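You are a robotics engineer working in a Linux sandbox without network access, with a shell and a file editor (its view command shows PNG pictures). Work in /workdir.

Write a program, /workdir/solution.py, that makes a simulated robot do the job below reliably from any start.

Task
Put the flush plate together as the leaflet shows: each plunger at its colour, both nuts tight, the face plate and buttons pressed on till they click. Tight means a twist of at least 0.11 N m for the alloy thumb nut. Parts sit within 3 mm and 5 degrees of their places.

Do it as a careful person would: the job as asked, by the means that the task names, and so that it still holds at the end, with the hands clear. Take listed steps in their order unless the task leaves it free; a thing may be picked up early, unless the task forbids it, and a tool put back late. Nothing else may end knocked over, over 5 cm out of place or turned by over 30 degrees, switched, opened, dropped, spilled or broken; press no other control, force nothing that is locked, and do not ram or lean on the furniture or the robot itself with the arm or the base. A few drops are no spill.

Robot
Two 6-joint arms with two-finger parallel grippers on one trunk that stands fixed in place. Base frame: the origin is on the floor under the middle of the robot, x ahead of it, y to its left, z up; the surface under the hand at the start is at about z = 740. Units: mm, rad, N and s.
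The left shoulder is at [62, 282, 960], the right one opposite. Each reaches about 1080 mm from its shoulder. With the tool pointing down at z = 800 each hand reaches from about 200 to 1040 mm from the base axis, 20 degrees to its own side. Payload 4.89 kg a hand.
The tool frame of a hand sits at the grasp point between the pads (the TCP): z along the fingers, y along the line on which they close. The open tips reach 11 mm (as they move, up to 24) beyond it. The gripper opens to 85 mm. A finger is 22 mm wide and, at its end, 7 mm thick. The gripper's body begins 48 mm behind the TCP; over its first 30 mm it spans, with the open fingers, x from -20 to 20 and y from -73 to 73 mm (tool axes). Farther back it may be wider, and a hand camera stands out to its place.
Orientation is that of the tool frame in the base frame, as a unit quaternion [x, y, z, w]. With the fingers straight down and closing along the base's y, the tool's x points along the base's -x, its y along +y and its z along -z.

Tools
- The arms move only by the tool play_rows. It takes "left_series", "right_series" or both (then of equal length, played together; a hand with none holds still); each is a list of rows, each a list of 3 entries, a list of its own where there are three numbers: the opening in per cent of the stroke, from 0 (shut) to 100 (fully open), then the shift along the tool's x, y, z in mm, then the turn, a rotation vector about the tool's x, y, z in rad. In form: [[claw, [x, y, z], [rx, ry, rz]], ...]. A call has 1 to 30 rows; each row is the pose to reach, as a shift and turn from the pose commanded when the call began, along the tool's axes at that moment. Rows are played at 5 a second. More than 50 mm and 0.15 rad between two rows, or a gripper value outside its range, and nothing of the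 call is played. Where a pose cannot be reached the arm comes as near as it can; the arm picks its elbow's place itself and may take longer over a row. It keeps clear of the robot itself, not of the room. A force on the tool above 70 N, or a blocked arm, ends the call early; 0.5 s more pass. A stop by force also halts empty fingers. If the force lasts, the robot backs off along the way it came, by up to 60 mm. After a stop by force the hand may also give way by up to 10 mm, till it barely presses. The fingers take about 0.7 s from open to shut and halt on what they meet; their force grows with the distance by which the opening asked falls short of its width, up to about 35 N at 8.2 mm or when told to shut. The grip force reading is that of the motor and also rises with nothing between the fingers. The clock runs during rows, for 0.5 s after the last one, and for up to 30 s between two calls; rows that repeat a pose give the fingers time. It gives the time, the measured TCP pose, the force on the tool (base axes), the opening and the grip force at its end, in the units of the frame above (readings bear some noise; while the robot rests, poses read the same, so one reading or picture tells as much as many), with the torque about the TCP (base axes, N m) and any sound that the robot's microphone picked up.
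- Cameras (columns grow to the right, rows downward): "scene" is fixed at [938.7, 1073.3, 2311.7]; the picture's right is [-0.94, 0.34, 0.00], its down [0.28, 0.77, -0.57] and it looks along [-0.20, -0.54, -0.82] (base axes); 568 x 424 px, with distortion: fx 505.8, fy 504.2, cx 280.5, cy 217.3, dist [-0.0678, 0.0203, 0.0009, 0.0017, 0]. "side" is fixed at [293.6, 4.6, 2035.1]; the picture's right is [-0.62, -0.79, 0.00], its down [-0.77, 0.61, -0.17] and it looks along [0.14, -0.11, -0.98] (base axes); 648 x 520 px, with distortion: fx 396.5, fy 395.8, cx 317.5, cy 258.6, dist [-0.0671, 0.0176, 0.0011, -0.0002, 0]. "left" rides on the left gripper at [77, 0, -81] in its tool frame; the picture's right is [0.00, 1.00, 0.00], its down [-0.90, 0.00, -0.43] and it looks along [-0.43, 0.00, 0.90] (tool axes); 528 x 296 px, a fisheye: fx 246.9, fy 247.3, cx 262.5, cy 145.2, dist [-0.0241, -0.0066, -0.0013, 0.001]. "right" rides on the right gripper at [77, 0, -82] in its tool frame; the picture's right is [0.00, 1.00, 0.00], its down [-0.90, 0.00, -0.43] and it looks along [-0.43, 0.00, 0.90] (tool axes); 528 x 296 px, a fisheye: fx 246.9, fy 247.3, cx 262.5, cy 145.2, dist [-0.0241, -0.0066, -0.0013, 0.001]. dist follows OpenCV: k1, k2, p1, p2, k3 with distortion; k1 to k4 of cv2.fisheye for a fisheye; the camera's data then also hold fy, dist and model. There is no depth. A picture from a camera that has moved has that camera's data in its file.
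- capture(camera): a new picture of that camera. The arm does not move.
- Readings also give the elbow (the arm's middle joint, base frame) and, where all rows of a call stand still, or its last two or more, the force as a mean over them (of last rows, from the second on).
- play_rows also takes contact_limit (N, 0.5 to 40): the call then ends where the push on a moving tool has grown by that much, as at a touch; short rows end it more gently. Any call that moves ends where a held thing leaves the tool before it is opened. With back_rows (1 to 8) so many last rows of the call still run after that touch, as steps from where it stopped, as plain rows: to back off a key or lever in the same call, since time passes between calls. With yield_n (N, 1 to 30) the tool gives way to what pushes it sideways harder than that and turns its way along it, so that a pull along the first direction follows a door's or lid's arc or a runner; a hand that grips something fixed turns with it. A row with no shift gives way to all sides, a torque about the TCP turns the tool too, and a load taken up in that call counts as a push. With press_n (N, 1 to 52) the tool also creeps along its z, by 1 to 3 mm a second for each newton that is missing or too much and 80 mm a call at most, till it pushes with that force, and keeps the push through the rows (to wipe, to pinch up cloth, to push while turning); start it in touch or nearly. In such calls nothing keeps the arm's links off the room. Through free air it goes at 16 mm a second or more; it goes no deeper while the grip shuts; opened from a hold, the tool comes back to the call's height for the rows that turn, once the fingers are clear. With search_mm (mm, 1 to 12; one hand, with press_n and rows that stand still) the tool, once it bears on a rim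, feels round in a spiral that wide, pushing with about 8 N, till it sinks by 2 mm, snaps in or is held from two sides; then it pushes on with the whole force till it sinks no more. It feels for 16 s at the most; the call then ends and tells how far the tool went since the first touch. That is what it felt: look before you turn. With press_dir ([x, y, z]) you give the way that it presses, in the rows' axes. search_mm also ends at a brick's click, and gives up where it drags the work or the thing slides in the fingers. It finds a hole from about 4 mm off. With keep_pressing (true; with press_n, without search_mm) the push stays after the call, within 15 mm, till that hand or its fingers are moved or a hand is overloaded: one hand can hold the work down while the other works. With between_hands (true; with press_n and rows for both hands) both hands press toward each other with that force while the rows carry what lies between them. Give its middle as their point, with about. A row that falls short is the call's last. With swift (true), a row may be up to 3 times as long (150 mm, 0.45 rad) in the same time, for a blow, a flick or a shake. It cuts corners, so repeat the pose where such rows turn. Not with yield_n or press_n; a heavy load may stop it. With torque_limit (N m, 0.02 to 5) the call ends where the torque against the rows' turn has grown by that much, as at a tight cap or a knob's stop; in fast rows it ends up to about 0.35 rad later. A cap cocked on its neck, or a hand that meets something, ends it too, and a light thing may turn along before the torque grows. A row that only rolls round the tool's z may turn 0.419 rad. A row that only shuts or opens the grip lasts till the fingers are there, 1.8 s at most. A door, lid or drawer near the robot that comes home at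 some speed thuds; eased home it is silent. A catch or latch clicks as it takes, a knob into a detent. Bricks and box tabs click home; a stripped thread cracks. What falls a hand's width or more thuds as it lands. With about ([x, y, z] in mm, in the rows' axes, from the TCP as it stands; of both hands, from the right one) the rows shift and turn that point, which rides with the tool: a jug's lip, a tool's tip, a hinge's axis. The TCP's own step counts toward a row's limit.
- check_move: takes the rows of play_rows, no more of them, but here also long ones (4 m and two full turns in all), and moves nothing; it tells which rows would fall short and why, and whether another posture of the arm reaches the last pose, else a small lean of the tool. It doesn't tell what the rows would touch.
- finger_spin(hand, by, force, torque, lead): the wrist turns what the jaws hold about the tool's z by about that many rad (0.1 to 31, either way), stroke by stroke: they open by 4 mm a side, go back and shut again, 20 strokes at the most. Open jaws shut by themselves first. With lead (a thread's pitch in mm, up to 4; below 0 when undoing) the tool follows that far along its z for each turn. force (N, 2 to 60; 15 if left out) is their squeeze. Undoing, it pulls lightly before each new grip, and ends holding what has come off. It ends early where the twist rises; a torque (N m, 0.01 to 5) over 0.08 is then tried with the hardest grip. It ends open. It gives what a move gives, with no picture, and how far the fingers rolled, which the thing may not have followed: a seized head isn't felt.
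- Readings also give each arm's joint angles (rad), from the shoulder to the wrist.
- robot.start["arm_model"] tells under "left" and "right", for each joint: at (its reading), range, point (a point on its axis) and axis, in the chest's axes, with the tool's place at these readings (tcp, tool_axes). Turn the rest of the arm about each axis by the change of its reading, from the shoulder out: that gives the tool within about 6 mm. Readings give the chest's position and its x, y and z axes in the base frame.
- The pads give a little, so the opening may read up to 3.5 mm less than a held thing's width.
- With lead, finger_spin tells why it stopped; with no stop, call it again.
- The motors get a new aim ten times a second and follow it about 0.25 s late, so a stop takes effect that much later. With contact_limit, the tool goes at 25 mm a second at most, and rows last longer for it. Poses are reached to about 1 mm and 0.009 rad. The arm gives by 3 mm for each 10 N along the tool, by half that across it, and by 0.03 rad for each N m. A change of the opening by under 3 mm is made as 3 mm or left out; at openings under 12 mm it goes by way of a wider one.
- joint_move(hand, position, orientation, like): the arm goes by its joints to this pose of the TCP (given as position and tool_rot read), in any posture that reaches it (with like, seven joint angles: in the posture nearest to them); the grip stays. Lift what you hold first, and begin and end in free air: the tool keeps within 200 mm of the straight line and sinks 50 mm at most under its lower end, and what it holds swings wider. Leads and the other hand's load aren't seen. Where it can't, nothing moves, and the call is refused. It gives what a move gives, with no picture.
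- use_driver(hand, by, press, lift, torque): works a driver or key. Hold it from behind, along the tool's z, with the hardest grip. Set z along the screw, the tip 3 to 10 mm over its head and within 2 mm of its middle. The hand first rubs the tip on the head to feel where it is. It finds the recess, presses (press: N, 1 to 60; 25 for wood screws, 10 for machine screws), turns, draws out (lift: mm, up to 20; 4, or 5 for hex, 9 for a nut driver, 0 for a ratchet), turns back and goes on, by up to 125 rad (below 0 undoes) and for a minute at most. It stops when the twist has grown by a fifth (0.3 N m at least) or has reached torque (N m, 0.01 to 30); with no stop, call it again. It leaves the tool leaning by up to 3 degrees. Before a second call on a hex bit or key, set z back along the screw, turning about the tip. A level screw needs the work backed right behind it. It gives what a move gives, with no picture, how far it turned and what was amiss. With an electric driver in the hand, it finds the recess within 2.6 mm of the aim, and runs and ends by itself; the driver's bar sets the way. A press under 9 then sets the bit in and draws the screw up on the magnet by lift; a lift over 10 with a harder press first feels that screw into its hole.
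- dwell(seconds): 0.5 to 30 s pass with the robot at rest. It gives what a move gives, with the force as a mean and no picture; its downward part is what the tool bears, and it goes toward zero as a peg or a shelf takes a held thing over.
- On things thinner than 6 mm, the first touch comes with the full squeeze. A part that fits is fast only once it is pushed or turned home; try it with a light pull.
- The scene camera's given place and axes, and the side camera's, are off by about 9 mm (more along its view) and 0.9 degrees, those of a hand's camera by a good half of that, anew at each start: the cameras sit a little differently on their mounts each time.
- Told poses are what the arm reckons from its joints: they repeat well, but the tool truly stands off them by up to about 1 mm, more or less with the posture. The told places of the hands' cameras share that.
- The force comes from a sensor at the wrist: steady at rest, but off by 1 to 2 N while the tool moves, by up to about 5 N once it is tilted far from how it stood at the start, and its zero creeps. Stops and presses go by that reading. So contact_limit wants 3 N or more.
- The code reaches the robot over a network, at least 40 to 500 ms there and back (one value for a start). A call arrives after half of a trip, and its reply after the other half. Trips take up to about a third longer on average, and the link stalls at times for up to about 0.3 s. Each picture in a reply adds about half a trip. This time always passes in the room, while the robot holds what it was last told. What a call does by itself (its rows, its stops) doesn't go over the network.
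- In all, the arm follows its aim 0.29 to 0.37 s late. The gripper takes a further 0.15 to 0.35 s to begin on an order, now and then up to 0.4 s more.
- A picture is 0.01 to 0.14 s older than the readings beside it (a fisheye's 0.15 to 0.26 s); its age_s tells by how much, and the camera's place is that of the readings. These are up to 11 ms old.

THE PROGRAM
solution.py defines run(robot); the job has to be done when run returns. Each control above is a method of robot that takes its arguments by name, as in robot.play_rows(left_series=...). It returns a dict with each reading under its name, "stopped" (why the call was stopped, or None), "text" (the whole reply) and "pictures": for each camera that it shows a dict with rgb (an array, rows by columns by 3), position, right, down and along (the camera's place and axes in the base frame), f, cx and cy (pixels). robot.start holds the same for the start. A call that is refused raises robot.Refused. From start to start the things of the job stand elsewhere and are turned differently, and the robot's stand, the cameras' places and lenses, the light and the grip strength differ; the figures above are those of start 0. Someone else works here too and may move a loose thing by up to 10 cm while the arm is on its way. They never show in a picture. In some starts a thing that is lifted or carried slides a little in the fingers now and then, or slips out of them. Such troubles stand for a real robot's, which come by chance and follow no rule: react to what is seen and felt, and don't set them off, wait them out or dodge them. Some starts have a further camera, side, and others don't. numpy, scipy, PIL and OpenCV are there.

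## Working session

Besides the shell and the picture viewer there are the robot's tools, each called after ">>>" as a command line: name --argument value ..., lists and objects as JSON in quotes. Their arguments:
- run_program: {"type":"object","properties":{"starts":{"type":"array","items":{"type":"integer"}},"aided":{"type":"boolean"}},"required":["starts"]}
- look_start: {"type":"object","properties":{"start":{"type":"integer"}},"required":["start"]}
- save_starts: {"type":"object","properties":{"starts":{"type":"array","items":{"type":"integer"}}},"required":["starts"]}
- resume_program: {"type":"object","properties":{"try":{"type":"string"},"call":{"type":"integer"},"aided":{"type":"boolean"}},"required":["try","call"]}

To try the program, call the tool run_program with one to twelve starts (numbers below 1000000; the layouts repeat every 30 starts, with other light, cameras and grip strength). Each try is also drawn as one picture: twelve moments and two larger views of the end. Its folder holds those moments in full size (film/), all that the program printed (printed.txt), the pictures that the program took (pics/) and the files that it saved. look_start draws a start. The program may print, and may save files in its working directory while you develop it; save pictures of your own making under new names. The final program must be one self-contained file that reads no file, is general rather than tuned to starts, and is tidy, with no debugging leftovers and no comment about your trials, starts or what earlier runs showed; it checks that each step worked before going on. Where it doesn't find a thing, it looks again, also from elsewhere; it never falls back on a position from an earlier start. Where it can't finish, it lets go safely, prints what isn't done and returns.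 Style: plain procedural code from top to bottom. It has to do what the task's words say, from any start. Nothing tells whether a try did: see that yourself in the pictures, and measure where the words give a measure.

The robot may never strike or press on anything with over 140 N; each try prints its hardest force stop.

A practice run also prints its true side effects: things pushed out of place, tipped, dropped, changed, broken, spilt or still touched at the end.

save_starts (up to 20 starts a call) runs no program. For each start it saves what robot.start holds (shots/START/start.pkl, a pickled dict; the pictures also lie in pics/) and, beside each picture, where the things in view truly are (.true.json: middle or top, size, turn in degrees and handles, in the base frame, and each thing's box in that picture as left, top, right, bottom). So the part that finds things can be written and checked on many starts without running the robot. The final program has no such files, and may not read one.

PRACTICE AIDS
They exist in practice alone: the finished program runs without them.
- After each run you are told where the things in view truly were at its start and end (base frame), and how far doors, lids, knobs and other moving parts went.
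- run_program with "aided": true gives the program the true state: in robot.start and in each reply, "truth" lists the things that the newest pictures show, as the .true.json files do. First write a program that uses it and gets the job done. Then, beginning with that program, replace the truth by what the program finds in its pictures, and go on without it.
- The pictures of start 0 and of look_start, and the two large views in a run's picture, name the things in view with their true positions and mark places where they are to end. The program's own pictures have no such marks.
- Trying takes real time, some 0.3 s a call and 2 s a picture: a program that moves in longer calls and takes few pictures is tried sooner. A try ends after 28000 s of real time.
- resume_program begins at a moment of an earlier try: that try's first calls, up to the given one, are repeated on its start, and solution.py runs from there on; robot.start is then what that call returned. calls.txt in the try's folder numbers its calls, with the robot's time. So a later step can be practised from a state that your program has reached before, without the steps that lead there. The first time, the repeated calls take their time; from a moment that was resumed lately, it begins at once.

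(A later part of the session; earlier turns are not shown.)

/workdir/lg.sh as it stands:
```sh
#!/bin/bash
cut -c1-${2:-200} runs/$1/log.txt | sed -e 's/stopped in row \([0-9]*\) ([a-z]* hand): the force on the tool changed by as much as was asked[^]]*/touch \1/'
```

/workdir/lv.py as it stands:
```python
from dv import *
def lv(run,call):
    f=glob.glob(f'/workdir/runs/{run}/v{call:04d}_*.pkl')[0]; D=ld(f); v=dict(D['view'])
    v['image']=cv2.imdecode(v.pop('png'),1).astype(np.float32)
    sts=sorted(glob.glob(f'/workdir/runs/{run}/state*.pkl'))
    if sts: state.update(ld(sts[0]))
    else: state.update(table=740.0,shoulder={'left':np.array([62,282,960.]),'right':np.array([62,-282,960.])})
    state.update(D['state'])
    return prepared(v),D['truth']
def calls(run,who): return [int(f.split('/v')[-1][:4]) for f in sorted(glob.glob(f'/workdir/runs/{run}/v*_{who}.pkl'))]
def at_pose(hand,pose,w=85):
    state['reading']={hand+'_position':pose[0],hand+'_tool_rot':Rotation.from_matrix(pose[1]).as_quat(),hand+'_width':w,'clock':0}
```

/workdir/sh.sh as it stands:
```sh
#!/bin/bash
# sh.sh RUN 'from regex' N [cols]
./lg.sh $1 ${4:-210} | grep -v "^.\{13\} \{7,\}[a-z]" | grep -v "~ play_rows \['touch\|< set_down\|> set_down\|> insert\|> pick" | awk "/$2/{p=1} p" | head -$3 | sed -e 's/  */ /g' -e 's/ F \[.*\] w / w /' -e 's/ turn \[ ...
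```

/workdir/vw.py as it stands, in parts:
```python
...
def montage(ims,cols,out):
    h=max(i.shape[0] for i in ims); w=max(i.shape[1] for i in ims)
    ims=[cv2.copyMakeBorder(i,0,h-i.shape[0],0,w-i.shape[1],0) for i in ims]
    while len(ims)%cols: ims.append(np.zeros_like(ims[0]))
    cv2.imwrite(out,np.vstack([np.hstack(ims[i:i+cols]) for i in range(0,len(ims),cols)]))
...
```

>>> run_program --starts '[226,229,231,232,239,214,215,217,218,222,223,234]' --aided true

```text
start 226: the program ran to its end; ended at 885 s after 461 calls; force stops 0; side effects: none; picture: runs/018_start226/film.png
truly, at the start (base frame, mm): mounting frame middle [790.0, -34.0, 767.0], turned 169.0 degrees; retaining bar middle [905.0, 352.0, 753.0], turned 2.0 degrees; return spring middle [605.0, 243.0, 757.0], turned -110.0 degrees; blue plunger middle [766.0, 452.0, 763.0], turned 40.0 degrees; return spring middle [615.0, 154.0, 753.0], turned -173.0 degrees; green plunger middle [758.0, 287.0, 772.0], turned 157.0 degrees; face plate middle [877.0, -351.0, 755.0], turned 162.0 degrees; alloy thumb nut middle [605.0, 390.0, 750.0], turned 98.0 degrees; large flush button middle [668.0, -268.0, 759.0], turned -90.0 degrees; alloy thumb nut middle [663.0, 208.0, 754.0], turned -90.0 degrees; small flush button middle [656.0, -467.0, 756.0], turned 34.0 degrees; flush plate parts board middle [768.0, 303.0, 755.0], turned -90.0 degrees; flush plate fittings board middle [768.0, -323.0, 744.0], turned -90.0 degrees
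truly, at the end (base frame, mm): mounting frame middle [736.0, -61.0, 767.0], turned 157.0 degrees; retaining bar middle [737.0, -60.0, 779.0], turned -23.0 degrees; return spring middle [777.0, -78.0, 757.0], turned -88.0 degrees; blue plunger middle [778.0, -78.0, 773.0], turned 3.0 degrees; return spring middle [695.0, -43.0, 757.0], turned 118.0 degrees; green plunger middle [695.0, -43.0, 773.0], turned 132.0 degrees; face plate middle [877.0, -351.0, 755.0], turned 162.0 degrees; alloy thumb nut middle [605.0, 390.0, 750.0], turned 98.0 degrees; large flush button middle [668.0, -268.0, 759.0], turned -90.0 degrees; alloy thumb nut middle [564.0, -169.0, 745.0], turned 129.0 degrees; small flush button middle [656.0, -467.0, 756.0], turned 34.0 degrees; flush plate fittings board middle [768.0, -323.0, 744.0], turned -90.0 degrees; flush plate parts board middle [768.0, 303.0, 755.0], turned -90.0 degrees
Not done: nut, nut, plate, large button, small button
clock 884.9 calls 461 pictures 145 mounted 5 sd spring,DROP,lost bar,FLIP,sd nut,sd nut,sd nut,sd nut,DROP,lost nut,no plan,push,sd nut,SEARCH,no plan,NO PUSH,fix_frame,sd nut,sd nut,sd nut,sd nut,sd nut,sd nut

start 229: the program ran to its end; ended at 1652 s after 683 calls; force stops 0; side effects: none; picture: runs/018_start229/film.png
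truly, at the start (base frame, mm): mounting frame middle [696.0, 0.0, 767.0], turned -95.0 degrees; retaining bar middle [814.0, 315.0, 753.0], turned 0.0 degrees; return spring middle [501.0, 376.0, 757.0], turned 171.0 degrees; blue plunger middle [727.0, 493.0, 763.0], turned 92.0 degrees; return spring middle [398.0, 302.0, 753.0], turned 65.0 degrees; green plunger middle [604.0, 321.0, 772.0], turned 55.0 degrees; face plate middle [701.0, -300.0, 755.0], turned 178.0 degrees; alloy thumb nut middle [526.0, 486.0, 750.0], turned -179.0 degrees; large flush button middle [525.0, -160.0, 759.0], turned 63.0 degrees; alloy thumb nut middle [552.0, 264.0, 754.0], turned -20.0 degrees; small flush button middle [503.0, -376.0, 758.0], turned 108.0 degrees; flush plate fittings board middle [652.0, -281.0, 744.0], turned -87.0 degrees; flush plate parts board middle [662.0, 336.0, 755.0], turned -92.0 degrees
truly, at the end (base frame, mm): mounting frame middle [696.0, 0.0, 767.0], turned -97.0 degrees; retaining bar middle [696.0, 0.0, 779.0], turned -96.0 degrees; return spring middle [691.0, -44.0, 757.0], turned 12.0 degrees; return spring middle [701.0, 45.0, 757.0], turned -31.0 degrees; green plunger middle [691.0, -44.0, 773.0], turned -85.0 degrees; face plate middle [696.0, 0.0, 793.0], turned -97.0 degrees; alloy thumb nut middle [686.0, -91.0, 788.0], turned -76.0 degrees; large flush button middle [702.0, 45.0, 798.0], turned -101.0 degrees; alloy thumb nut middle [707.0, 92.0, 788.0], turned -158.0 degrees; small flush button middle [691.0, -44.0, 798.0], turned 50.0 degrees; flush plate parts board middle [662.0, 336.0, 755.0], turned -92.0 degrees; flush plate fittings board middle [652.0, -281.0, 744.0], turned -87.0 degrees
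clock 1652.1 calls 683 pictures 209 mounted 10 sd spring,DROP,lost spring,slid,sd spring,sd spring,DROP,lost green,SEARCH,sd green,sd green,travel,lost green,sd green,DROP,lost bar,no plan,push,sd nut,FLIP,sd large,sd large,sd large,sd large,DROP,lost large,SEARCH,sd large,sd small

start 231: the program ran to its end; ended at 1765 s after 748 calls; force stops 0; side effects: none; picture: runs/018_start231/film.png
truly, at the start (base frame, mm): mounting frame middle [703.0, 91.0, 767.0], turned 95.0 degrees; retaining bar middle [905.0, 393.0, 753.0], turned 30.0 degrees; return spring middle [652.0, 552.0, 753.0], turned -34.0 degrees; blue plunger middle [770.0, 506.0, 772.0], turned 104.0 degrees; return spring middle [561.0, 327.0, 753.0], turned -79.0 degrees; green plunger middle [701.0, 255.0, 763.0], turned 40.0 degrees; face plate middle [743.0, -262.0, 755.0], turned -103.0 degrees; alloy thumb nut middle [583.0, 384.0, 745.0], turned -79.0 degrees; large flush button middle [628.0, -118.0, 759.0], turned 64.0 degrees; alloy thumb nut middle [650.0, 253.0, 750.0], turned 4.0 degrees; small flush button middle [596.0, -319.0, 759.0], turned -154.0 degrees; flush plate parts board middle [768.0, 403.0, 755.0], turned -90.0 degrees; flush plate fittings board middle [694.0, -251.0, 744.0], turned -103.0 degrees
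truly, at the end (base frame, mm): mounting frame middle [704.0, 92.0, 767.0], turned 94.0 degrees; retaining bar middle [704.0, 93.0, 779.0], turned -87.0 degrees; return spring middle [701.0, 137.0, 757.0], turned 179.0 degrees; green plunger middle [701.0, 137.0, 773.0], turned -20.0 degrees; face plate middle [704.0, 92.0, 793.0], turned 94.0 degrees; alloy thumb nut middle [710.0, 1.0, 788.0], turned -115.0 degrees; large flush button middle [707.0, 47.0, 798.0], turned 143.0 degrees; alloy thumb nut middle [698.0, 184.0, 788.0], turned -176.0 degrees; small flush button middle [701.0, 137.0, 798.0], turned -96.0 degrees; flush plate parts board middle [768.0, 403.0, 755.0], turned -90.0 degrees; flush plate fittings board middle [694.0, -251.0, 744.0], turned -103.0 degrees
clock 1764.6 calls 748 pictures 240 mounted 10 DROP,lost spring,travel,lost spring,sd spring,sd spring,SEARCH,sd spring,DROP,sd green,FLIP,sd nut,sd nut,sd nut,sd nut,DROP,lost nut,sd nut,no plan,push,sd nut,lost plate,pick,DROP,lost small,SEARCH,SEARCH,sd small

start 232: the program ran to its end; ended at 937 s after 345 calls; force stops 0; side effects: none; picture: runs/018_start232/film.png
truly, at the start (base frame, mm): mounting frame middle [618.0, -22.0, 767.0], turned 148.0 degrees; retaining bar middle [720.0, 373.0, 753.0], turned 79.0 degrees; return spring middle [560.0, 139.0, 753.0], turned -13.0 degrees; blue plunger middle [624.0, 405.0, 772.0], turned 8.0 degrees; return spring middle [411.0, 277.0, 753.0], turned -144.0 degrees; green plunger middle [606.0, 230.0, 772.0], turned 124.0 degrees; face plate middle [718.0, -357.0, 755.0], turned -91.0 degrees; alloy thumb nut middle [558.0, 449.0, 750.0], turned 2.0 degrees; large flush button middle [527.0, -261.0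, 759.0], turned 146.0 degrees; alloy thumb nut middle [463.0, 158.0, 745.0], turned -8.0 degrees; small flush button middle [564.0, -377.0, 759.0], turned 114.0 degrees; flush plate fittings board middle [668.0, -356.0, 744.0], turned -91.0 degrees; flush plate parts board middle [668.0, 303.0, 755.0], turned -90.0 degrees; flush plate leaflet middle [942.0, -21.0, 873.0], turned -91.0 degrees
truly, at the end (base frame, mm): mounting frame middle [618.0, -22.0, 767.0], turned 148.0 degrees; retaining bar middle [617.0, -22.0, 779.0], turned -32.0 degrees; return spring middle [580.0, 1.0, 757.0], turned 173.0 degrees; blue plunger middle [656.0, -46.0, 773.0], turned -39.0 degrees; return spring middle [656.0, -46.0, 757.0], turned -176.0 degrees; green plunger middle [580.0, 2.0, 773.0], turned 92.0 degrees; face plate middle [618.0, -22.0, 793.0], turned 148.0 degrees; alloy thumb nut middle [540.0, 27.0, 788.0], turned 104.0 degrees; large flush button middle [656.0, -46.0, 798.0], turned 114.0 degrees; alloy thumb nut middle [696.0, -71.0, 788.0], turned -39.0 degrees; small flush button middle [580.0, 2.0, 798.0], turned 97.0 degrees; flush plate fittings board middle [668.0, -356.0, 744.0], turned -91.0 degrees; flush plate parts board middle [668.0, 303.0, 755.0], turned -90.0 degrees
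clock 937.0 calls 345 pictures 107 mounted 10 sd spring,sd nut,pick,sd nut,DROP,lost nut

start 239: the program ran to its end; ended at 1473 s after 603 calls; force stops 0; side effects: none; picture: runs/018_start239/film.png
truly, at the start (base frame, mm): mounting frame middle [813.0, 137.0, 767.0], turned -166.0 degrees; retaining bar middle [982.0, 439.0, 752.0], turned 158.0 degrees; return spring middle [614.0, 306.0, 753.0], turned 37.0 degrees; blue plunger middle [833.0, 600.0, 763.0], turned -165.0 degrees; return spring middle [610.0, 373.0, 753.0], turned 164.0 degrees; green plunger middle [797.0, 419.0, 772.0], turned -114.0 degrees; face plate middle [863.0, -236.0, 755.0], turned -6.0 degrees; alloy thumb nut middle [664.0, 504.0, 750.0], turned -89.0 degrees; large flush button middle [689.0, -43.0, 756.0], turned -104.0 degrees; alloy thumb nut middle [719.0, 355.0, 754.0], turned -91.0 degrees; small flush button middle [659.0, -230.0, 759.0], turned 92.0 degrees; flush plate fittings board middle [792.0, -206.0, 744.0], turned -97.0 degrees
truly, at the end (base frame, mm): mounting frame middle [743.0, 105.0, 767.0], turned -167.0 degrees; retaining bar middle [744.0, 105.0, 779.0], turned -166.0 degrees; return spring middle [699.0, 94.0, 757.0], turned -32.0 degrees; blue plunger middle [787.0, 116.0, 773.0], turned 178.0 degrees; return spring middle [786.0, 115.0, 757.0], turned 163.0 degrees; green plunger middle [699.0, 95.0, 773.0], turned -113.0 degrees; face plate middle [743.0, 105.0, 793.0], turned -167.0 degrees; large flush button middle [787.0, 116.0, 798.0], turned 147.0 degrees; alloy thumb nut middle [653.0, 84.0, 788.0], turned 165.0 degrees; small flush button middle [699.0, 95.0, 798.0], turned 12.0 degrees; flush plate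 parts board middle [825.0, 448.0, 755.0], turned -91.0 degrees
clock 1473.4 calls 603 pictures 186 mounted 10 DROP,lost spring,sd spring,travel,lost spring,SEATED,DROP,lost nut,sd nut,sd nut,sd nut,sd nut,sd nut,sd large,DROP,lost large,SEARCH,DROP,lost small,pick,SEARCH,sd small

start 214: the program ran to its end; ended at 1758 s after 683 calls; force stops 0; side effects: none; picture: runs/018_start214/film.png
truly, at the start (base frame, mm): mounting frame middle [712.0, -1.0, 767.0], turned 76.0 degrees; retaining bar middle [797.0, 372.0, 753.0], turned 110.0 degrees; return spring middle [491.0, 408.0, 753.0], turned 96.0 degrees; blue plunger middle [618.0, 340.0, 772.0], turned -13.0 degrees; return spring middle [435.0, 153.0, 753.0], turned -125.0 degrees; green plunger middle [660.0, 266.0, 772.0], turned 178.0 degrees; face plate middle [758.0, -343.0, 755.0], turned -177.0 degrees; alloy thumb nut middle [562.0, 361.0, 754.0], turned 116.0 degrees; large flush button middle [529.0, -291.0, 759.0], turned 161.0 degrees; alloy thumb nut middle [579.0, 158.0, 750.0], turned 20.0 degrees; small flush button middle [522.0, -448.0, 759.0], turned 53.0 degrees; flush plate parts board middle [668.0, 303.0, 755.0], turned -90.0 degrees; flush plate fittings board middle [667.0, -318.0, 744.0], turned -91.0 degrees
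truly, at the end (base frame, mm): mounting frame middle [723.0, -6.0, 767.0], turned 78.0 degrees; retaining bar middle [724.0, -6.0, 779.0], turned 78.0 degrees; return spring middle [714.0, -51.0, 757.0], turned -24.0 degrees; return spring middle [733.0, 37.0, 757.0], turned 149.0 degrees; green plunger middle [733.0, 38.0, 773.0], turned 77.0 degrees; face plate middle [723.0, -6.0, 793.0], turned 79.0 degrees; alloy thumb nut middle [705.0, -97.0, 788.0], turned 88.0 degrees; large flush button middle [715.0, -50.0, 798.0], turned -52.0 degrees; alloy thumb nut middle [742.0, 84.0, 788.0], turned -81.0 degrees; small flush button middle [733.0, 38.0, 798.0], turned -109.0 degrees; flush plate fittings board middle [667.0, -318.0, 744.0], turned -91.0 degrees; flush plate parts board middle [668.0, 303.0, 755.0], turned -90.0 degrees
clock 1758.2 calls 683 pictures 206 mounted 10 sd spring,DROP,lost blue,no plan,push,SEARCH,no plan,push,SEARCH,no plan,push,pick,fix_frame,no plan,push,sd blue,sd blue,FLIP,sd nut,sd nut,sd nut,sd nut,sd nut,DROP,lost nut,FLIP,sd large,sd large,sd large,sd large,sd small,DROP,lost small,SEARCH

start 215: the program ran to its end; ended at 1555 s after 639 calls; force stops 0; side effects: none; picture: runs/018_start215/film.png
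truly, at the start (base frame, mm): mounting frame middle [687.0, 50.0, 767.0], turned -2.0 degrees; retaining bar middle [818.0, 389.0, 753.0], turned 1.0 degrees; return spring middle [633.0, 374.0, 762.0], turned 16.0 degrees; blue plunger middle [704.0, 527.0, 772.0], turned 171.0 degrees; return spring middle [419.0, 298.0, 753.0], turned -131.0 degrees; green plunger middle [721.0, 331.0, 772.0], turned -141.0 degrees; face plate middle [747.0, -258.0, 755.0], turned -84.0 degrees; alloy thumb nut middle [627.0, 548.0, 750.0], turned -157.0 degrees; large flush button middle [569.0, -172.0, 759.0], turned -46.0 degrees; alloy thumb nut middle [516.0, 273.0, 745.0], turned -179.0 degrees; small flush button middle [571.0, -300.0, 759.0], turned -126.0 degrees; flush plate fittings board middle [697.0, -263.0, 744.0], turned -84.0 degrees; flush plate parts board middle [718.0, 403.0, 755.0], turned -90.0 degrees
truly, at the end (base frame, mm): mounting frame middle [687.0, 50.0, 767.0], turned -3.0 degrees; retaining bar middle [687.0, 50.0, 779.0], turned -2.0 degrees; return spring middle [732.0, 49.0, 757.0], turned 7.0 degrees; blue plunger middle [642.0, 53.0, 773.0], turned 153.0 degrees; return spring middle [642.0, 53.0, 757.0], turned 169.0 degrees; green plunger middle [732.0, 48.0, 773.0], turned -144.0 degrees; face plate middle [687.0, 50.0, 793.0], turned -3.0 degrees; alloy thumb nut middle [595.0, 55.0, 788.0], turned 60.0 degrees; large flush button middle [642.0, 53.0, 798.0], turned -75.0 degrees; alloy thumb nut middle [779.0, 46.0, 788.0], turned -41.0 degrees; small flush button middle [732.0, 48.0, 798.0], turned -129.0 degrees; flush plate parts board middle [718.0, 403.0, 755.0], turned -90.0 degrees; flush plate fittings board middle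 [698.0, -263.0, 744.0], turned -84.0 degrees
clock 1555.3 calls 639 pictures 199 mounted 10 DROP,lost spring,SEARCH,sd spring,SEARCH,FLIP,sd nut,sd nut,sd nut,sd nut,DROP,lost nut,sd nut,SEARCH,no plan,push,SEARCH,no plan,push,SEARCH,no plan,push,sd nut,sd nut,DROP,lost large,SEATED

start 217: the program ran to its end; ended at 1572 s after 646 calls; force stops 0; side effects: none; picture: runs/018_start217/film.png
truly, at the start (base frame, mm): mounting frame middle [700.0, 110.0, 767.0], turned 136.0 degrees; retaining bar middle [831.0, 409.0, 753.0], turned 2.0 degrees; return spring middle [595.0, 560.0, 762.0], turned 37.0 degrees; blue plunger middle [718.0, 602.0, 763.0], turned -96.0 degrees; return spring middle [572.0, 386.0, 762.0], turned 14.0 degrees; green plunger middle [680.0, 396.0, 772.0], turned 151.0 degrees; face plate middle [812.0, -238.0, 755.0], turned 171.0 degrees; alloy thumb nut middle [562.0, 495.0, 750.0], turned 62.0 degrees; large flush button middle [555.0, -123.0, 759.0], turned -126.0 degrees; alloy thumb nut middle [598.0, 331.0, 754.0], turned -32.0 degrees; small flush button middle [629.0, -310.0, 759.0], turned 122.0 degrees; flush plate fittings board middle [709.0, -212.0, 744.0], turned -84.0 degrees; flush plate parts board middle [718.0, 453.0, 755.0], turned -90.0 degrees
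truly, at the end (base frame, mm): mounting frame middle [699.0, 110.0, 767.0], turned 135.0 degrees; retaining bar middle [699.0, 110.0, 779.0], turned -45.0 degrees; return spring middle [668.0, 142.0, 757.0], turned -37.0 degrees; blue plunger middle [731.0, 78.0, 773.0], turned 11.0 degrees; return spring middle [731.0, 78.0, 757.0], turned -81.0 degrees; green plunger middle [667.0, 142.0, 773.0], turned 91.0 degrees; face plate middle [699.0, 110.0, 793.0], turned 135.0 degrees; alloy thumb nut middle [634.0, 174.0, 788.0], turned -134.0 degrees; large flush button middle [696.0, 35.0, 809.0], turned 127.0 degrees; alloy thumb nut middle [764.0, 45.0, 788.0], turned -97.0 degrees; small flush button middle [629.0, -310.0, 759.0], turned 122.0 degrees; flush plate parts board middle [718.0, 453.0, 755.0], turned -90.0 degrees
Not done: large button, small button
clock 1572.3 calls 646 pictures 218 mounted 8 DROP,lost spring,sd spring,sd spring,SEARCH,DROP,lost blue,no plan,push,no plan,push,no plan,push,no plan,push,no plan,push,sd blue,sd blue,sd nut,DROP,lost large,SEARCH,SEARCH

start 218: the program ran to its end; ended at 1540 s after 622 calls; force stops 3, the hardest at 84 N; side effects: none; picture: runs/018_start218/film.png
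truly, at the start (base frame, mm): mounting frame middle [608.0, 142.0, 767.0], turned -14.0 degrees; retaining bar middle [688.0, 505.0, 753.0], turned 71.0 degrees; return spring middle [438.0, 306.0, 753.0], turned 118.0 degrees; blue plunger middle [574.0, 563.0, 772.0], turned 89.0 degrees; return spring middle [406.0, 563.0, 753.0], turned -18.0 degrees; green plunger middle [606.0, 367.0, 772.0], turned -91.0 degrees; face plate middle [659.0, -229.0, 755.0], turned 98.0 degrees; alloy thumb nut middle [498.0, 602.0, 745.0], turned -180.0 degrees; large flush button middle [421.0, -118.0, 755.0], turned 138.0 degrees; alloy thumb nut middle [540.0, 318.0, 754.0], turned 162.0 degrees; small flush button middle [458.0, -286.0, 756.0], turned -17.0 degrees; flush plate fittings board middle [606.0, -199.0, 744.0], turned -81.0 degrees; flush plate parts board middle [628.0, 442.0, 755.0], turned -91.0 degrees; flush plate leaflet middle [903.0, 155.0, 873.0], turned -90.0 degrees
truly, at the end (base frame, mm): mounting frame middle [608.0, 142.0, 767.0], turned -14.0 degrees; retaining bar middle [609.0, 142.0, 779.0], turned -15.0 degrees; return spring middle [565.0, 153.0, 757.0], turned 105.0 degrees; blue plunger middle [565.0, 153.0, 773.0], turned 64.0 degrees; return spring middle [652.0, 131.0, 757.0], turned 81.0 degrees; green plunger middle [652.0, 130.0, 773.0], turned -121.0 degrees; face plate middle [608.0, 142.0, 793.0], turned -14.0 degrees; alloy thumb nut middle [697.0, 119.0, 788.0], turned 66.0 degrees; large flush button middle [565.0, 153.0, 798.0], turned 112.0 degrees; alloy thumb nut middle [519.0, 165.0, 788.0], turned 9.0 degrees; small flush button middle [652.0, 130.0, 798.0], turned -136.0 degrees; flush plate parts board middle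 [628.0, 442.0, 755.0], turned -91.0 degrees; flush plate fittings board middle [606.0, -199.0, 744.0], turned -81.0 degrees
clock 1539.8 calls 622 pictures 185 mounted 10 DROP,lost spring,travel,travel,travel,SEARCH,sd spring,travel,lost spring,sd spring,DROP,lost blue,sd blue,sd blue,FLIP,sd nut,sd nut,sd nut,sd nut,sd large,travel,lost large,sd small,DROP,lost small,SEARCH

start 222: the program ran to its end; ended at 1988 s after 765 calls; force stops 0; side effects: none; picture: runs/018_start222/film.png
truly, at the start (base frame, mm): mounting frame middle [613.0, 116.0, 767.0], turned 156.0 degrees; retaining bar middle [727.0, 427.0, 753.0], turned -41.0 degrees; return spring middle [455.0, 306.0, 757.0], turned -127.0 degrees; blue plunger middle [578.0, 475.0, 772.0], turned 170.0 degrees; return spring middle [361.0, 466.0, 753.0], turned -131.0 degrees; green plunger middle [582.0, 388.0, 772.0], turned -77.0 degrees; face plate middle [722.0, -320.0, 755.0], turned 176.0 degrees; alloy thumb nut middle [483.0, 508.0, 754.0], turned 26.0 degrees; large flush button middle [525.0, -213.0, 759.0], turned 173.0 degrees; alloy thumb nut middle [537.0, 333.0, 754.0], turned 64.0 degrees; small flush button middle [478.0, -371.0, 756.0], turned 137.0 degrees; flush plate parts board middle [618.0, 403.0, 755.0], turned -90.0 degrees; flush plate fittings board middle [603.0, -253.0, 744.0], turned -103.0 degrees; flush plate leaflet middle [893.0, 90.0, 873.0], turned -90.0 degrees
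truly, at the end (base frame, mm): mounting frame middle [609.0, 110.0, 767.0], turned 159.0 degrees; retaining bar middle [609.0, 110.0, 779.0], turned -21.0 degrees; return spring middle [567.0, 126.0, 757.0], turned -10.0 degrees; blue plunger middle [650.0, 95.0, 773.0], turned 134.0 degrees; return spring middle [650.0, 94.0, 757.0], turned 36.0 degrees; green plunger middle [567.0, 126.0, 773.0], turned 40.0 degrees; face plate middle [609.0, 110.0, 793.0], turned 159.0 degrees; alloy thumb nut middle [522.0, 143.0, 788.0], turned -40.0 degrees; large flush button middle [623.0, 27.0, 809.0], turned 139.0 degrees; alloy thumb nut middle [695.0, 78.0, 788.0], turned 32.0 degrees; small flush button middle [478.0, -371.0, 756.0], turned 137.0 degrees; flush plate parts board middle [618.0, 404.0, 755.0], turned -90.0 degrees; flush plate fittings board middle [603.0, -253.0, 744.0], turned -103.0 degrees
Not done: large button, small button
clock 1987.5 calls 765 pictures 252 mounted 8 sd spring,sd spring,DROP,lost spring,SEARCH,sd spring,sd spring,DROP,lost green,sd green,sd green,DROP,lost bar,no plan,push,no plan,push,no plan,push,no plan,push,no plan,push,no plan,push,no plan,push,sd bar,fix_frame,sd bar,DROP,lost large,SEARCH,SEARCH

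start 223: the program ran to its end; ended at 1337 s after 527 calls; force stops 5, the hardest at 92 N; side effects: none; picture: runs/018_start223/film.png
truly, at the start (base frame, mm): mounting frame middle [606.0, 143.0, 767.0], turned -54.0 degrees; retaining bar middle [760.0, 466.0, 753.0], turned -27.0 degrees; return spring middle [470.0, 376.0, 762.0], turned 105.0 degrees; blue plunger middle [584.0, 566.0, 772.0], turned 30.0 degrees; return spring middle [397.0, 399.0, 753.0], turned 168.0 degrees; green plunger middle [615.0, 408.0, 772.0], turned -73.0 degrees; face plate middle [630.0, -218.0, 755.0], turned -75.0 degrees; alloy thumb nut middle [542.0, 506.0, 754.0], turned -67.0 degrees; large flush button middle [463.0, -55.0, 757.0], turned 80.0 degrees; alloy thumb nut middle [512.0, 377.0, 754.0], turned -7.0 degrees; small flush button middle [364.0, -208.0, 750.0], turned 83.0 degrees; flush plate parts board middle [618.0, 453.0, 755.0], turned -90.0 degrees; flush plate fittings board middle [591.0, -203.0, 744.0], turned -93.0 degrees
truly, at the end (base frame, mm): mounting frame middle [604.0, 143.0, 767.0], turned -55.0 degrees; retaining bar middle [604.0, 143.0, 779.0], turned -55.0 degrees; return spring middle [578.0, 180.0, 757.0], turned 35.0 degrees; blue plunger middle [578.0, 181.0, 773.0], turned -134.0 degrees; return spring middle [630.0, 107.0, 757.0], turned 5.0 degrees; green plunger middle [630.0, 107.0, 773.0], turned -142.0 degrees; face plate middle [604.0, 143.0, 793.0], turned -55.0 degrees; alloy thumb nut middle [551.0, 218.0, 788.0], turned -170.0 degrees; large flush button middle [578.0, 181.0, 798.0], turned 172.0 degrees; alloy thumb nut middle [657.0, 68.0, 788.0], turned 158.0 degrees; small flush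 button middle [630.0, 107.0, 798.0], turned 13.0 degrees; flush plate parts board middle [618.0, 453.0, 755.0], turned -90.0 degrees; flush plate fittings board middle [591.0, -203.0, 744.0], turned -93.0 degrees
clock 1337.1 calls 527 pictures 158 mounted 10 DROP,lost spring,travel,travel,travel,travel,pick,travel,SEARCH,sd spring,DROP,lost blue,travel,lost bar,travel,lost bar,FLIP,sd nut,travel,lost nut,sd large

start 234: the program ran to its end; ended at 1326 s after 521 calls; force stops 0; side effects: none; picture: runs/018_start234/film.png
truly, at the start (base frame, mm): mounting frame middle [786.0, 43.0, 767.0], turned 51.0 degrees; retaining bar middle [964.0, 397.0, 753.0], turned -64.0 degrees; return spring middle [735.0, 392.0, 762.0], turned -145.0 degrees; blue plunger middle [777.0, 493.0, 772.0], turned 16.0 degrees; return spring middle [634.0, 366.0, 753.0], turned 71.0 degrees; green plunger middle [802.0, 358.0, 772.0], turned 134.0 degrees; face plate middle [848.0, -332.0, 755.0], turned -93.0 degrees; alloy thumb nut middle [670.0, 462.0, 750.0], turned -65.0 degrees; large flush button middle [667.0, -204.0, 757.0], turned -159.0 degrees; alloy thumb nut middle [632.0, 235.0, 745.0], turned 65.0 degrees; small flush button middle [697.0, -341.0, 759.0], turned 9.0 degrees; flush plate parts board middle [829.0, 382.0, 755.0], turned -90.0 degrees
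truly, at the end (base frame, mm): mounting frame middle [787.0, 43.0, 767.0], turned 51.0 degrees; retaining bar middle [787.0, 43.0, 779.0], turned 51.0 degrees; return spring middle [759.0, 8.0, 757.0], turned -112.0 degrees; blue plunger middle [759.0, 8.0, 773.0], turned 53.0 degrees; return spring middle [816.0, 78.0, 757.0], turned 97.0 degrees; green plunger middle [816.0, 78.0, 773.0], turned 168.0 degrees; face plate middle [787.0, 43.0, 793.0], turned 51.0 degrees; alloy thumb nut middle [845.0, 115.0, 788.0], turned 113.0 degrees; large flush button middle [759.0, 8.0, 798.0], turned 125.0 degrees; alloy thumb nut middle [729.0, -28.0, 788.0], turned 69.0 degrees; small flush button middle [816.0, 78.0, 798.0], turned 60.0 degrees
clock 1326.3 calls 521 pictures 157 mounted 10 DROP,lost green,pick,pick,sd green,sd green,DROP,lost bar,FLIP,sd nut,sd nut,sd nut,sd nut,sd nut,sd large
```

```bash
cd /workdir; grep -h TORQUE runs/018*/log.txt | cut -c1-120 | head -50; echo; grep -h "seen_on_seat" runs/018*/log.txt | awk '{for(i=1;i<=NF;i++) if($i=="support") print $(i-1), $(i+1)}' | sort | awk '{a[$1]=a[$1]" "$2} END{for(k in a) print k, a[k]}'
```

```text
 1046.2 c405   TORQUE start 0.0 [('mounting', 80.0), ('alloy th', 89.0)]
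 1047.8 c407   TORQUE 0.8 0.19 [('mounting', 79.0), ('alloy th', 89.0)]
  914.9 c392   TORQUE start 0.0 [('mounting', -2.0), ('alloy th', 66.0)]
  916.3 c394   TORQUE 0.7 0.1 [('mounting', -2.0), ('alloy th', 65.0)]
  917.8 c396   TORQUE 1.6 0.11 [('mounting', -2.0), ('alloy th', 64.0)]
  919.2 c398   TORQUE 2.5 0.09 [('mounting', -2.0), ('alloy th', 63.0)]
  920.6 c400   TORQUE 3.4 0.12 [('mounting', -2.0), ('alloy th', 62.0)]
  922.0 c402   TORQUE 4.2 0.11 [('mounting', -2.0), ('alloy th', 62.0)]
  923.4 c404   TORQUE 5.3 0.11 [('mounting', -2.0), ('alloy th', 62.0)]
  924.8 c406   TORQUE 6.2 0.1 [('mounting', -2.0), ('alloy th', 61.0)]
  926.2 c408   TORQUE 6.6 0.12 [('mounting', -2.0), ('alloy th', 61.0)]
  927.6 c410   TORQUE 8.0 0.1 [('mounting', -2.0), ('alloy th', 61.0)]
  929.0 c412   TORQUE 8.3 0.11 [('mounting', -2.0), ('alloy th', 61.0)]
  930.5 c413   TORQUE 9.7 0.07 
  931.7 c414   TORQUE 10.3 0.03 
  933.0 c415   TORQUE 11.2 0.07 
 1135.2 c414   TORQUE start 0.04 [('mounting', 135.0), ('alloy th', -133.0)]
 1136.8 c415   TORQUE 0.2 0.06 
 1138.1 c417   TORQUE 2.1 0.08 [('mounting', 135.0), ('alloy th', -133.0)]
 1139.6 c418   TORQUE 2.4 0.07 
 1141.0 c419   TORQUE 3.3 0.05 
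 1142.3 c420   TORQUE 4.5 0.06 
 1143.6 c421   TORQUE 5.2 0.04 
 1145.0 c422   TORQUE 6.0 0.05 
 1146.3 c423   TORQUE 7.1 0.0 
 1147.7 c424   TORQUE 7.4 0.02 
 1149.0 c425   TORQUE 9.0 -0.04 
 1150.3 c426   TORQUE 9.0 -0.03 
 1151.7 c427   TORQUE 10.7 -0.02 
 1153.0 c428   TORQUE 11.1 -0.02 
  961.5 c393   TORQUE start -0.02 [('mounting', -14.0), ('alloy th', 10.0)]
  963.0 c395   TORQUE 0.4 0.09 [('mounting', -14.0), ('alloy th', 10.0)]
  964.6 c397   TORQUE 1.7 0.08 [('mounting', -14.0), ('alloy th', 10.0)]
  966.1 c399   TORQUE 2.7 0.08 [('mounting', -14.0), ('alloy th', 10.0)]
  967.6 c400   TORQUE 3.6 0.06 
  969.0 c401   TORQUE 4.1 0.03 
  970.4 c402   TORQUE 5.3 0.05 
  971.8 c403   TORQUE 5.9 0.05 
  973.1 c404   TORQUE 6.9 0.0 
  974.5 c405   TORQUE 7.9 0.0 
  975.9 c406   TORQUE 8.4 0.07 
  977.2 c408   TORQUE 9.6 0.08 [('mounting', -14.0), ('alloy th', 9.0)]
  978.8 c409   TORQUE 10.3 0.03 
  980.1 c411   TORQUE 11.1 0.09 [('mounting', -14.0), ('alloy th', 9.0)]
 1500.3 c531   TORQUE start 0.04 [('mounting', 159.0), ('alloy th', -34.0)]
 1502.4 c533   TORQUE 0.3 0.09 [('mounting', 159.0), ('alloy th', -34.0)]
 1504.4 c534   TORQUE 1.7 0.07 
 1505.9 c536   TORQUE 2.5 0.08 [('mounting', 159.0), ('alloy th', -36.0)]
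 1508.0 c538   TORQUE 3.5 0.1 [('mounting', 159.0), ('alloy th', -37.0)]
 1510.0 c540   TORQUE 4.4 0.12 [('mounting', 159.0), ('alloy th', -38.0)]

plunger  0.57 0.59 0.59 0.60 0.61 0.61 0.62 0.63 0.63 0.64 0.64 0.65 0.65 0.66 0.66 0.66 0.68 0.68 0.68 0.68 0.68 0.70 0.70 0.74
spring  0.70 0.71 0.73 0.73 0.73 0.74 0.74 0.74 0.74 0.75 0.76 0.76 0.76 0.77 0.77 0.77 0.78 0.78 0.78 0.78 0.78 0.79 0.79 0.79
bar  0.72 0.72 0.73 0.73 0.74 0.74 0.75 0.75 0.75 0.77 0.77 0.77
```

```bash
cd /workdir; for r in 018_start218 018_start223; do echo $r; ./sh.sh $r 'INJECTED DROP spring' 40 250 | grep -v "lower gap\|seen_in_hand True\|fix_frame True" | head -22; done
```

```text
018_start218
 118.8 c59 INJECTED DROP spring offset [-38. 97. 59.] [([438.0, 306.0, 753.0], 0, array([-206., 117., 13.])), ([651.0, 312.0, 763.0], 90, array([ -1., 175., 23.]))]
 118.8 c59 < lose spring 
 120.5 c60 < insert False 
 120.5 c60 > came_to_its_seat 
 131.0 c64 < came_to_its_seat False 
 131.0 c64 > survey None
 155.8 c81 < take_stock leaflet [808. -56. 396.] cpu 23
 189.7 c88 < inspect spring [438. 306.4 753.2] tilt 0.0 yaw 0.0 {'spring': 0.67, 'nut': 0.51, 'holder': 0.44} [est-true [-0. 0.4 0.2] tilt 0 yaw 118] 
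 189.7 c88 < best_plan 1 price 0.02 lean -0 end -0 width 26.4 take 45 direct True 
 200.3 c93 < pick True w 26.9 support 0.53 shift [-0.21, -0.05, -0.02] turn [-0.0, 0.0, 0.0] 
 207.3 c96 < insert True 
 210.1 c99 < seen_on_seat True spring support 0.71 shift [0.68, -0.13, 0.13] turn [0.04, -1.6, 0.0] 
 210.1 c99 < mount True cpu 29
 210.1 c99 > mount ('spring', array([45., 0., 17.]))
 210.1 c99 > came_to_its_seat 
 221.4 c103 < came_to_its_seat False 
 221.4 c104 ~ play_rows ['stops so far: 1, the hardest at 70 N', 'stopped in row 14 (left hand): the force on the tool passed its limit at 70 N (the readings are from after the'] {}
 224.8 c104 < travel FAILED False left goal [957.3 579.1 822. ] tilt 180.0 yaw 89.2 at [927.2 540.4 842.7] tilt 179.2 yaw 94.6 
 224.8 c106 ~ play_rows ['stops so far: 2, the hardest at 70 N', 'stopped in row 8 (left hand): the force on the tool passed its limit at 70 N (the readings are from after the '] {}
 228.0 c106 < travel FAILED False left goal [957.3 579.1 822. ] tilt 180.0 yaw -161.9 at [943.8 558.5 832.4] tilt 179.6 yaw -165.9 
 228.0 c108 ~ play_rows ['stops so far: 3, the hardest at 84 N', 'stopped in row 4 (left hand): the force on the tool passed its limit at 84 N (the readings are from after the '] {}
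 229.9 c108 < travel FAILED False left goal [957.3 579.1 822. ] tilt 180.0 yaw -53.1 at [935.4 547.7 831.2] tilt 178.7 yaw -127.7 
018_start223
 114.2 c59 INJECTED DROP spring offset [-32. 39. 60.] [([470.0, 376.0, 762.0], 0, array([-268., 28., 22.])), ([553.0, 219.0, 757.0], 0, array([-92., 2., 17.]))]
 114.2 c59 < lose spring 
 115.9 c60 < insert False 
 115.9 c60 > came_to_its_seat 
 126.4 c64 < came_to_its_seat False 
 126.4 c64 > survey None
 149.2 c81 < take_stock leaflet [684. -56. 56.] cpu 22
 181.8 c88 < inspect spring [470.4 376.2 762.5] tilt 0.0 yaw 0.0 {'spring': 0.68, 'nut': 0.55, 'holder': 0.42} [est-true [0.4 0.2 0.5] tilt 0 yaw 105] 
 181.8 c88 < best_plan 1 price 0.01 lean -0 end -0 width 26.4 take 45 direct True 
 193.9 c93 < pick True w 27.0 support 0.66 shift [-0.19, 0.01, 0.06] turn [0.0, -0.0, 0.0] 
 201.1 c96 < insert True 
 203.8 c99 < seen_on_seat True spring support 0.78 shift [0.74, 0.3, -0.18] turn [0.47, -0.95, 0.0] 
 203.8 c99 < mount True cpu 31
 203.8 c99 > mount ('spring', array([45., 0., 17.]))
 203.8 c99 > came_to_its_seat 
 214.5 c103 < came_to_its_seat False 
 218.1 c105 ~ play_rows ['stops so far: 1, the hardest at 76 N', 'stopped in row 17 (right hand): the force on the tool passed its limit at 76 N (the readings are from after th'] {}
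 221.9 c105 < travel FAILED False right goal [ 955.3 -247.5 822. ] tilt 180.0 yaw -68.2 at [ 926.6 -263.1 852.3] tilt 179.0 yaw -73.5 
 221.9 c107 ~ play_rows ['stops so far: 2, the hardest at 76 N', 'stopped in row 8 (right hand): the force on the tool passed its limit at 70 N (the readings are from after the'] {}
 225.1 c107 < travel FAILED False right goal [ 955.3 -247.5 822. ] tilt 180.0 yaw -177.1 at [ 943.7 -253.7 834.2] tilt 179.1 yaw -173.7 
 225.1 c109 ~ play_rows ['stops so far: 3, the hardest at 76 N', 'stopped in row 5 (right hand): the force on the tool passed its limit at 72 N (the readings are from after the'] {}
 227.2 c109 < travel FAILED False right goal [ 955.3 -247.5 822. ] tilt 180.0 yaw 74.0 at [ 931. -237.1 832.1] tilt 178.8 yaw 122.2 
```

```bash
cd /workdir; ./lg.sh 018_start218 170 | awk '/c81 /{p=1} p' | head -24;  ./lg.sh 018_start223 170 | awk '/c81 /{p=1} p' | head -24; ./lg.sh 018_start223 170 | grep "take_stock"; cat > t27.py <<'EOF'
from lv import *
ims=[]
for r,a,b in (('018_start218',104,109),('018_start223',104,110)):
  for k in [k for k in calls(r,'close_views') if a<=k<=b][:3]:
    v,T=lv(r,k); ims.append(np.clip(v['image'][...,::-1],0,255).astype(np.uint8))
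for r in ('018_start218','018_start223'):
  for k in calls(r,'views_from_above')[8:16]:
    if k in calls(r,'views_from_above')[8:16][1:3]+calls(r,'views_from_above')[8:16][5:6]:
      v,T=lv(r,k); ims.append(np.clip(v['image'][...,::-1],0,255).astype(np.uint8))
montage(ims,3,'v/a.png'); print(T[0].keys(), [t for t in T if 'nut' in t['name']][:1])
EOF
python3 t27.py
```

```text
  155.8 c81      < fix_frame True support 0.76 shift [-0.0, 0.11, 0.0] turn [0.0, 0.0, -0.03] [608.8 142.2 740. ] tilt 0.0 yaw -14.3 [est-true [0.8 0.2 0. ] tilt 0 yaw -1
  155.8 c81           board [628.3 441.9 740. ] tilt 0.0 yaw 88.7 {} [est-true [  0.3  -0.1 -15. ] tilt 0 yaw -91]
  155.8 c81           board [ 605.2 -200.1  740. ] tilt 0.0 yaw 98.6 {} [est-true [-0.8 -1.1 -4. ] tilt 0 yaw -81]
  155.8 c81           plate [ 659.4 -228.8  754.4] tilt 0.0 yaw 98.0 {'plate': 1.0} [est-true [ 0.4  0.2 -0.6] tilt 0 yaw 98]
  155.8 c81           bar [688.  505.3 753.7] tilt 0.0 yaw 71.1 {'bar': 1.0} [est-true [0.  0.3 0.7] tilt 0 yaw 71]
  155.8 c81           blue plunger [574.6 563.2 772.3] tilt 0.0 yaw 0.0 {'blue plunger': 0.76} [est-true [0.6 0.2 0.3] tilt 0 yaw 89]
  155.8 c81           green plunger [606.4 367.2 772.9] tilt 0.0 yaw 0.0 {'green plunger': 0.74} [est-true [0.4 0.2 0.9] tilt 0 yaw -91]
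  155.8 c81           nut [540.5 318.5 754.1] tilt 5.2 yaw -0.1 {'spring': 0.41, 'nut': 0.78, 'holder': 0.41} [est-true [0.5 0.5 0.1] tilt 0 yaw 162]
  155.8 c81           holder [610.4 517.3 759.6] tilt 0.0 yaw -0.0 {'spring': 0.54, 'nut': 0.52, 'holder': 0.78} 
  155.8 c81           nut [499.1 603.4 745.6] tilt 12.0 yaw -0.5 {'spring': 0.39, 'nut': 0.67, 'holder': 0.34} [est-true [1.1 1.4 0.6] tilt 0 yaw -180]
  155.8 c81           small button [ 458.8 -286.4  755.7] tilt 21.5 yaw 0.1 {'large button': 0.31, 'small button': 0.67} [est-true [ 0.8 -0.4 -0.3] tilt 19 yaw -17]
  155.8 c81           large button [ 421.6 -117.1  755. ] tilt 12.6 yaw -0.3 {'large button': 0.6, 'small button': 0.32} [est-true [0.6 0.9 0. ] tilt 11 yaw 138]
  155.8 c81           spring [438.3 306.  753.9] tilt 0.0 yaw 0.0 {'spring': 0.56, 'nut': 0.55, 'holder': 0.5} [est-true [0.3 0.  0.9] tilt 0 yaw 118]
  155.8 c81           nut [ 994.9 -320.5  751.5] tilt 54.4 yaw 0.3 {'spring': 0.36, 'nut': 0.51, 'holder': 0.31} [est-true [ 454.9 -638.5   -2.5] tilt 0 yaw 162]
  155.8 c81           holder [650.5 312.7 758.4] tilt 8.8 yaw 0.2 {'spring': 0.44, 'nut': 0.49, 'holder': 0.45} 
  155.8 c81           spring [1000.7  586.8  755.8] tilt 51.8 yaw -0.0 {'spring': 0.42, 'nut': 0.45, 'holder': 0.3} [est-true [349.7 274.8  -7.2] tilt 90 yaw -71]
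  155.8 c81           spring [ 438.  -150.1  751.2] tilt 10.9 yaw 0.4 {'spring': 0.35, 'nut': 0.46, 'holder': 0.32} [est-true [  -0.  -456.1   -1.8] tilt 0 yaw 118]
  155.8 c81           spring [ 998.2 -238.8  757.7] tilt 51.0 yaw -0.2 {'spring': 0.34, 'nut': 0.45, 'holder': 0.24} [est-true [ 347.2 -550.8   -5.3] tilt 90 yaw -71]
  155.8 c81           spring [ 791.8 -495.9  751.3] tilt 97.5 yaw -0.4 {'spring': 0.32, 'nut': 0.34, 'holder': 0.25} [est-true [ 140.8 -807.9  -11.7] tilt 90 yaw -71]
  155.8 c81           spring [ 522.4 -494.6  752.6] tilt 97.6 yaw -2.2 {'spring': 0.31, 'nut': 0.27, 'holder': 0.26} [est-true [  84.4 -800.6   -0.4] tilt 0 yaw 118]
  155.8 c81           small button [492.8 550.7 766.5] tilt 82.9 yaw -0.5 {'large button': 0.26, 'small button': 0.3} [est-true [ 34.8 836.7  10.5] tilt 19 yaw -17]
  155.8 c81           spring [ 547.7 -600.4  760.1] tilt 61.2 yaw -0.5 {'spring': 0.29, 'nut': 0.32, 'holder': 0.28} [est-true [ 109.7 -906.4    7.1] tilt 0 yaw 118]
  155.8 c81           spring [997.7 494.9 758.3] tilt 52.5 yaw -0.0 {'spring': 0.28, 'nut': 0.3, 'holder': 0.16} [est-true [346.7 182.9  -4.7] tilt 90 yaw -71]
  155.8 c81           spring [ 993.6 -136.7  754.7] tilt 51.0 yaw -13.1 {'spring': 0.26, 'nut': 0.25, 'holder': 0.18} [est-true [ 342.6 -448.7   -8.3] tilt 90 yaw -71]
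  149.2 c81      < fix_frame True support 0.66 shift [-0.28, -0.24, 0.0] turn [0.0, 0.0, -0.27] [605.5 143.7 740. ] tilt 0.0 yaw -53.9 [est-true [-0.5  0.7  0. ] tilt 0 y
  149.2 c81           board [616.8 453.7 740. ] tilt 0.0 yaw 90.2 {} [est-true [ -1.2   0.7 -15. ] tilt 0 yaw -90]
  149.2 c81           board [ 591.7 -202.2  740. ] tilt 0.0 yaw 87.4 {} [est-true [ 0.7  0.8 -4. ] tilt 0 yaw -93]
  149.2 c81           plate [ 630.8 -217.7  754.1] tilt 0.0 yaw -74.9 {'plate': 1.0} [est-true [ 0.8  0.3 -0.9] tilt 0 yaw -75]
  149.2 c81           bar [759.6 466.5 753.8] tilt 0.0 yaw -26.8 {'bar': 1.0} [est-true [-0.4  0.5  0.8] tilt 0 yaw -27]
  149.2 c81           blue plunger [583.2 565.7 772.7] tilt 0.0 yaw -0.0 {'blue plunger': 0.7} [est-true [-0.8 -0.3  0.7] tilt 0 yaw 30]
  149.2 c81           green plunger [615.1 407.5 772.5] tilt 0.0 yaw -0.0 {'green plunger': 0.7} [est-true [ 0.1 -0.5  0.5] tilt 0 yaw -73]
  149.2 c81           holder [597.6 527.9 760.2] tilt 0.0 yaw 0.0 {'spring': 0.55, 'nut': 0.52, 'holder': 0.77} 
  149.2 c81           nut [541.3 506.3 755.8] tilt 0.0 yaw 0.0 {'spring': 0.34, 'nut': 0.76, 'holder': 0.29} [est-true [-0.7  0.3  1.8] tilt 0 yaw -67]
  149.2 c81           nut [512.  377.8 754.7] tilt 0.0 yaw 0.0 {'spring': 0.35, 'nut': 0.73, 'holder': 0.29} [est-true [-0.   0.8  0.7] tilt 0 yaw -7]
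  149.2 c81           large button [463.9 -54.1 757.2] tilt 13.9 yaw -0.1 {'large button': 0.59, 'small button': 0.34} [est-true [0.9 0.9 0.2] tilt 15 yaw 80]
  149.2 c81           small button [ 364.4 -208.3  749. ] tilt 0.0 yaw -0.0 {'large button': 0.28, 'small button': 0.57} [est-true [ 0.4 -0.3 -1. ] tilt 0 yaw 83]
  149.2 c81           spring [470.7 375.9 762.8] tilt 4.5 yaw 0.1 {'spring': 0.57, 'nut': 0.51, 'holder': 0.5} [est-true [ 0.7 -0.1  0.8] tilt 0 yaw 105]
  149.2 c81           spring [ 997.7 -339.   759.3] tilt 52.5 yaw -0.1 {'spring': 0.48, 'nut': 0.6, 'holder': 0.26} [est-true [ 444.7 -558.     2.3] tilt 0 yaw 105]
  149.2 c81           spring [984.  155.5 760. ] tilt 64.9 yaw 7.0 {'spring': 0.41, 'nut': 0.46, 'holder': 0.28} [est-true [431.  -63.5   3. ] tilt 0 yaw 105]
  149.2 c81           spring [996.3 427.  761.1] tilt 52.3 yaw 0.2 {'spring': 0.41, 'nut': 0.46, 'holder': 0.36} [est-true [443.3 208.    4.1] tilt 0 yaw 105]
  149.2 c81           spring [ 998.5 -239.2  757.5] tilt 49.5 yaw -2.8 {'spring': 0.4, 'nut': 0.42, 'holder': 0.32} [est-true [ 445.5 -458.2    0.5] tilt 0 yaw 105]
  149.2 c81           spring [1000.2  587.8  756.1] tilt 52.1 yaw 0.0 {'spring': 0.34, 'nut': 0.42, 'holder': 0.22} [est-true [530.2 211.8  -5.9] tilt 0 yaw 105]
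  149.2 c81           spring [ 793.5 -496.   750. ] tilt 81.3 yaw 1.6 {'spring': 0.33, 'nut': 0.32, 'holder': 0.28} [est-true [ 240.5 -715.    -7. ] tilt 0 yaw 105]
  149.2 c81           spring [928.7 294.9 756.9] tilt 30.3 yaw 0.0 {'spring': 0.32, 'nut': 0.34, 'holder': 0.19} [est-true [375.7  75.9  -0.1] tilt 0 yaw 105]
  149.2 c81           spring [933.2 321.3 755.7] tilt 50.1 yaw 10.4 {'spring': 0.32, 'nut': 0.3, 'holder': 0.21} [est-true [380.2 102.3  -1.3] tilt 0 yaw 105]
  149.2 c81           spring [817.6 251.7 754.7] tilt 103.4 yaw 177.6 {'spring': 0.31, 'nut': 0.26, 'holder': 0.22} [est-true [264.6  32.7  -2.3] tilt 0 yaw 105]
  149.2 c81           spring [ 523.6 -495.   751.8] tilt 98.3 yaw -1.4 {'spring': 0.3, 'nut': 0.35, 'holder': 0.22} [est-true [ -29.4 -714.    -5.2] tilt 0 yaw 105]
  149.2 c81           spring [944.2 113.6 751.8] tilt 92.2 yaw 174.0 {'spring': 0.3, 'nut': 0.28, 'holder': 0.24} [est-true [ 391.2 -105.4   -5.2] tilt 0 yaw 105]
   64.6 c44  < take_stock leaflet [684. -56.  56.] cpu 23
  149.2 c81      < take_stock leaflet [684. -56.  56.] cpu 22
  384.0 c194     < take_stock leaflet [684. -56.  56.] cpu 24
  538.6 c269     < take_stock leaflet [684. -56.  56.] cpu 22
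  614.6 c304     < take_stock leaflet [684. -56.  56.] cpu 24
  725.3 c356     < take_stock leaflet [684. -56.  56.] cpu 21
dict_keys(['name', 'centre', 'size', 'yaw', 'tilt', 'foot_top_z']) [{'name': 'alloy thumb nut', 'centre': [542.0, 506.0, 754.0], 'size': [20.0, 19.0, 11.0], 'yaw': -67.0, 'tilt': 0, 'foot_top_z': [749.0, 760.0]}]
```

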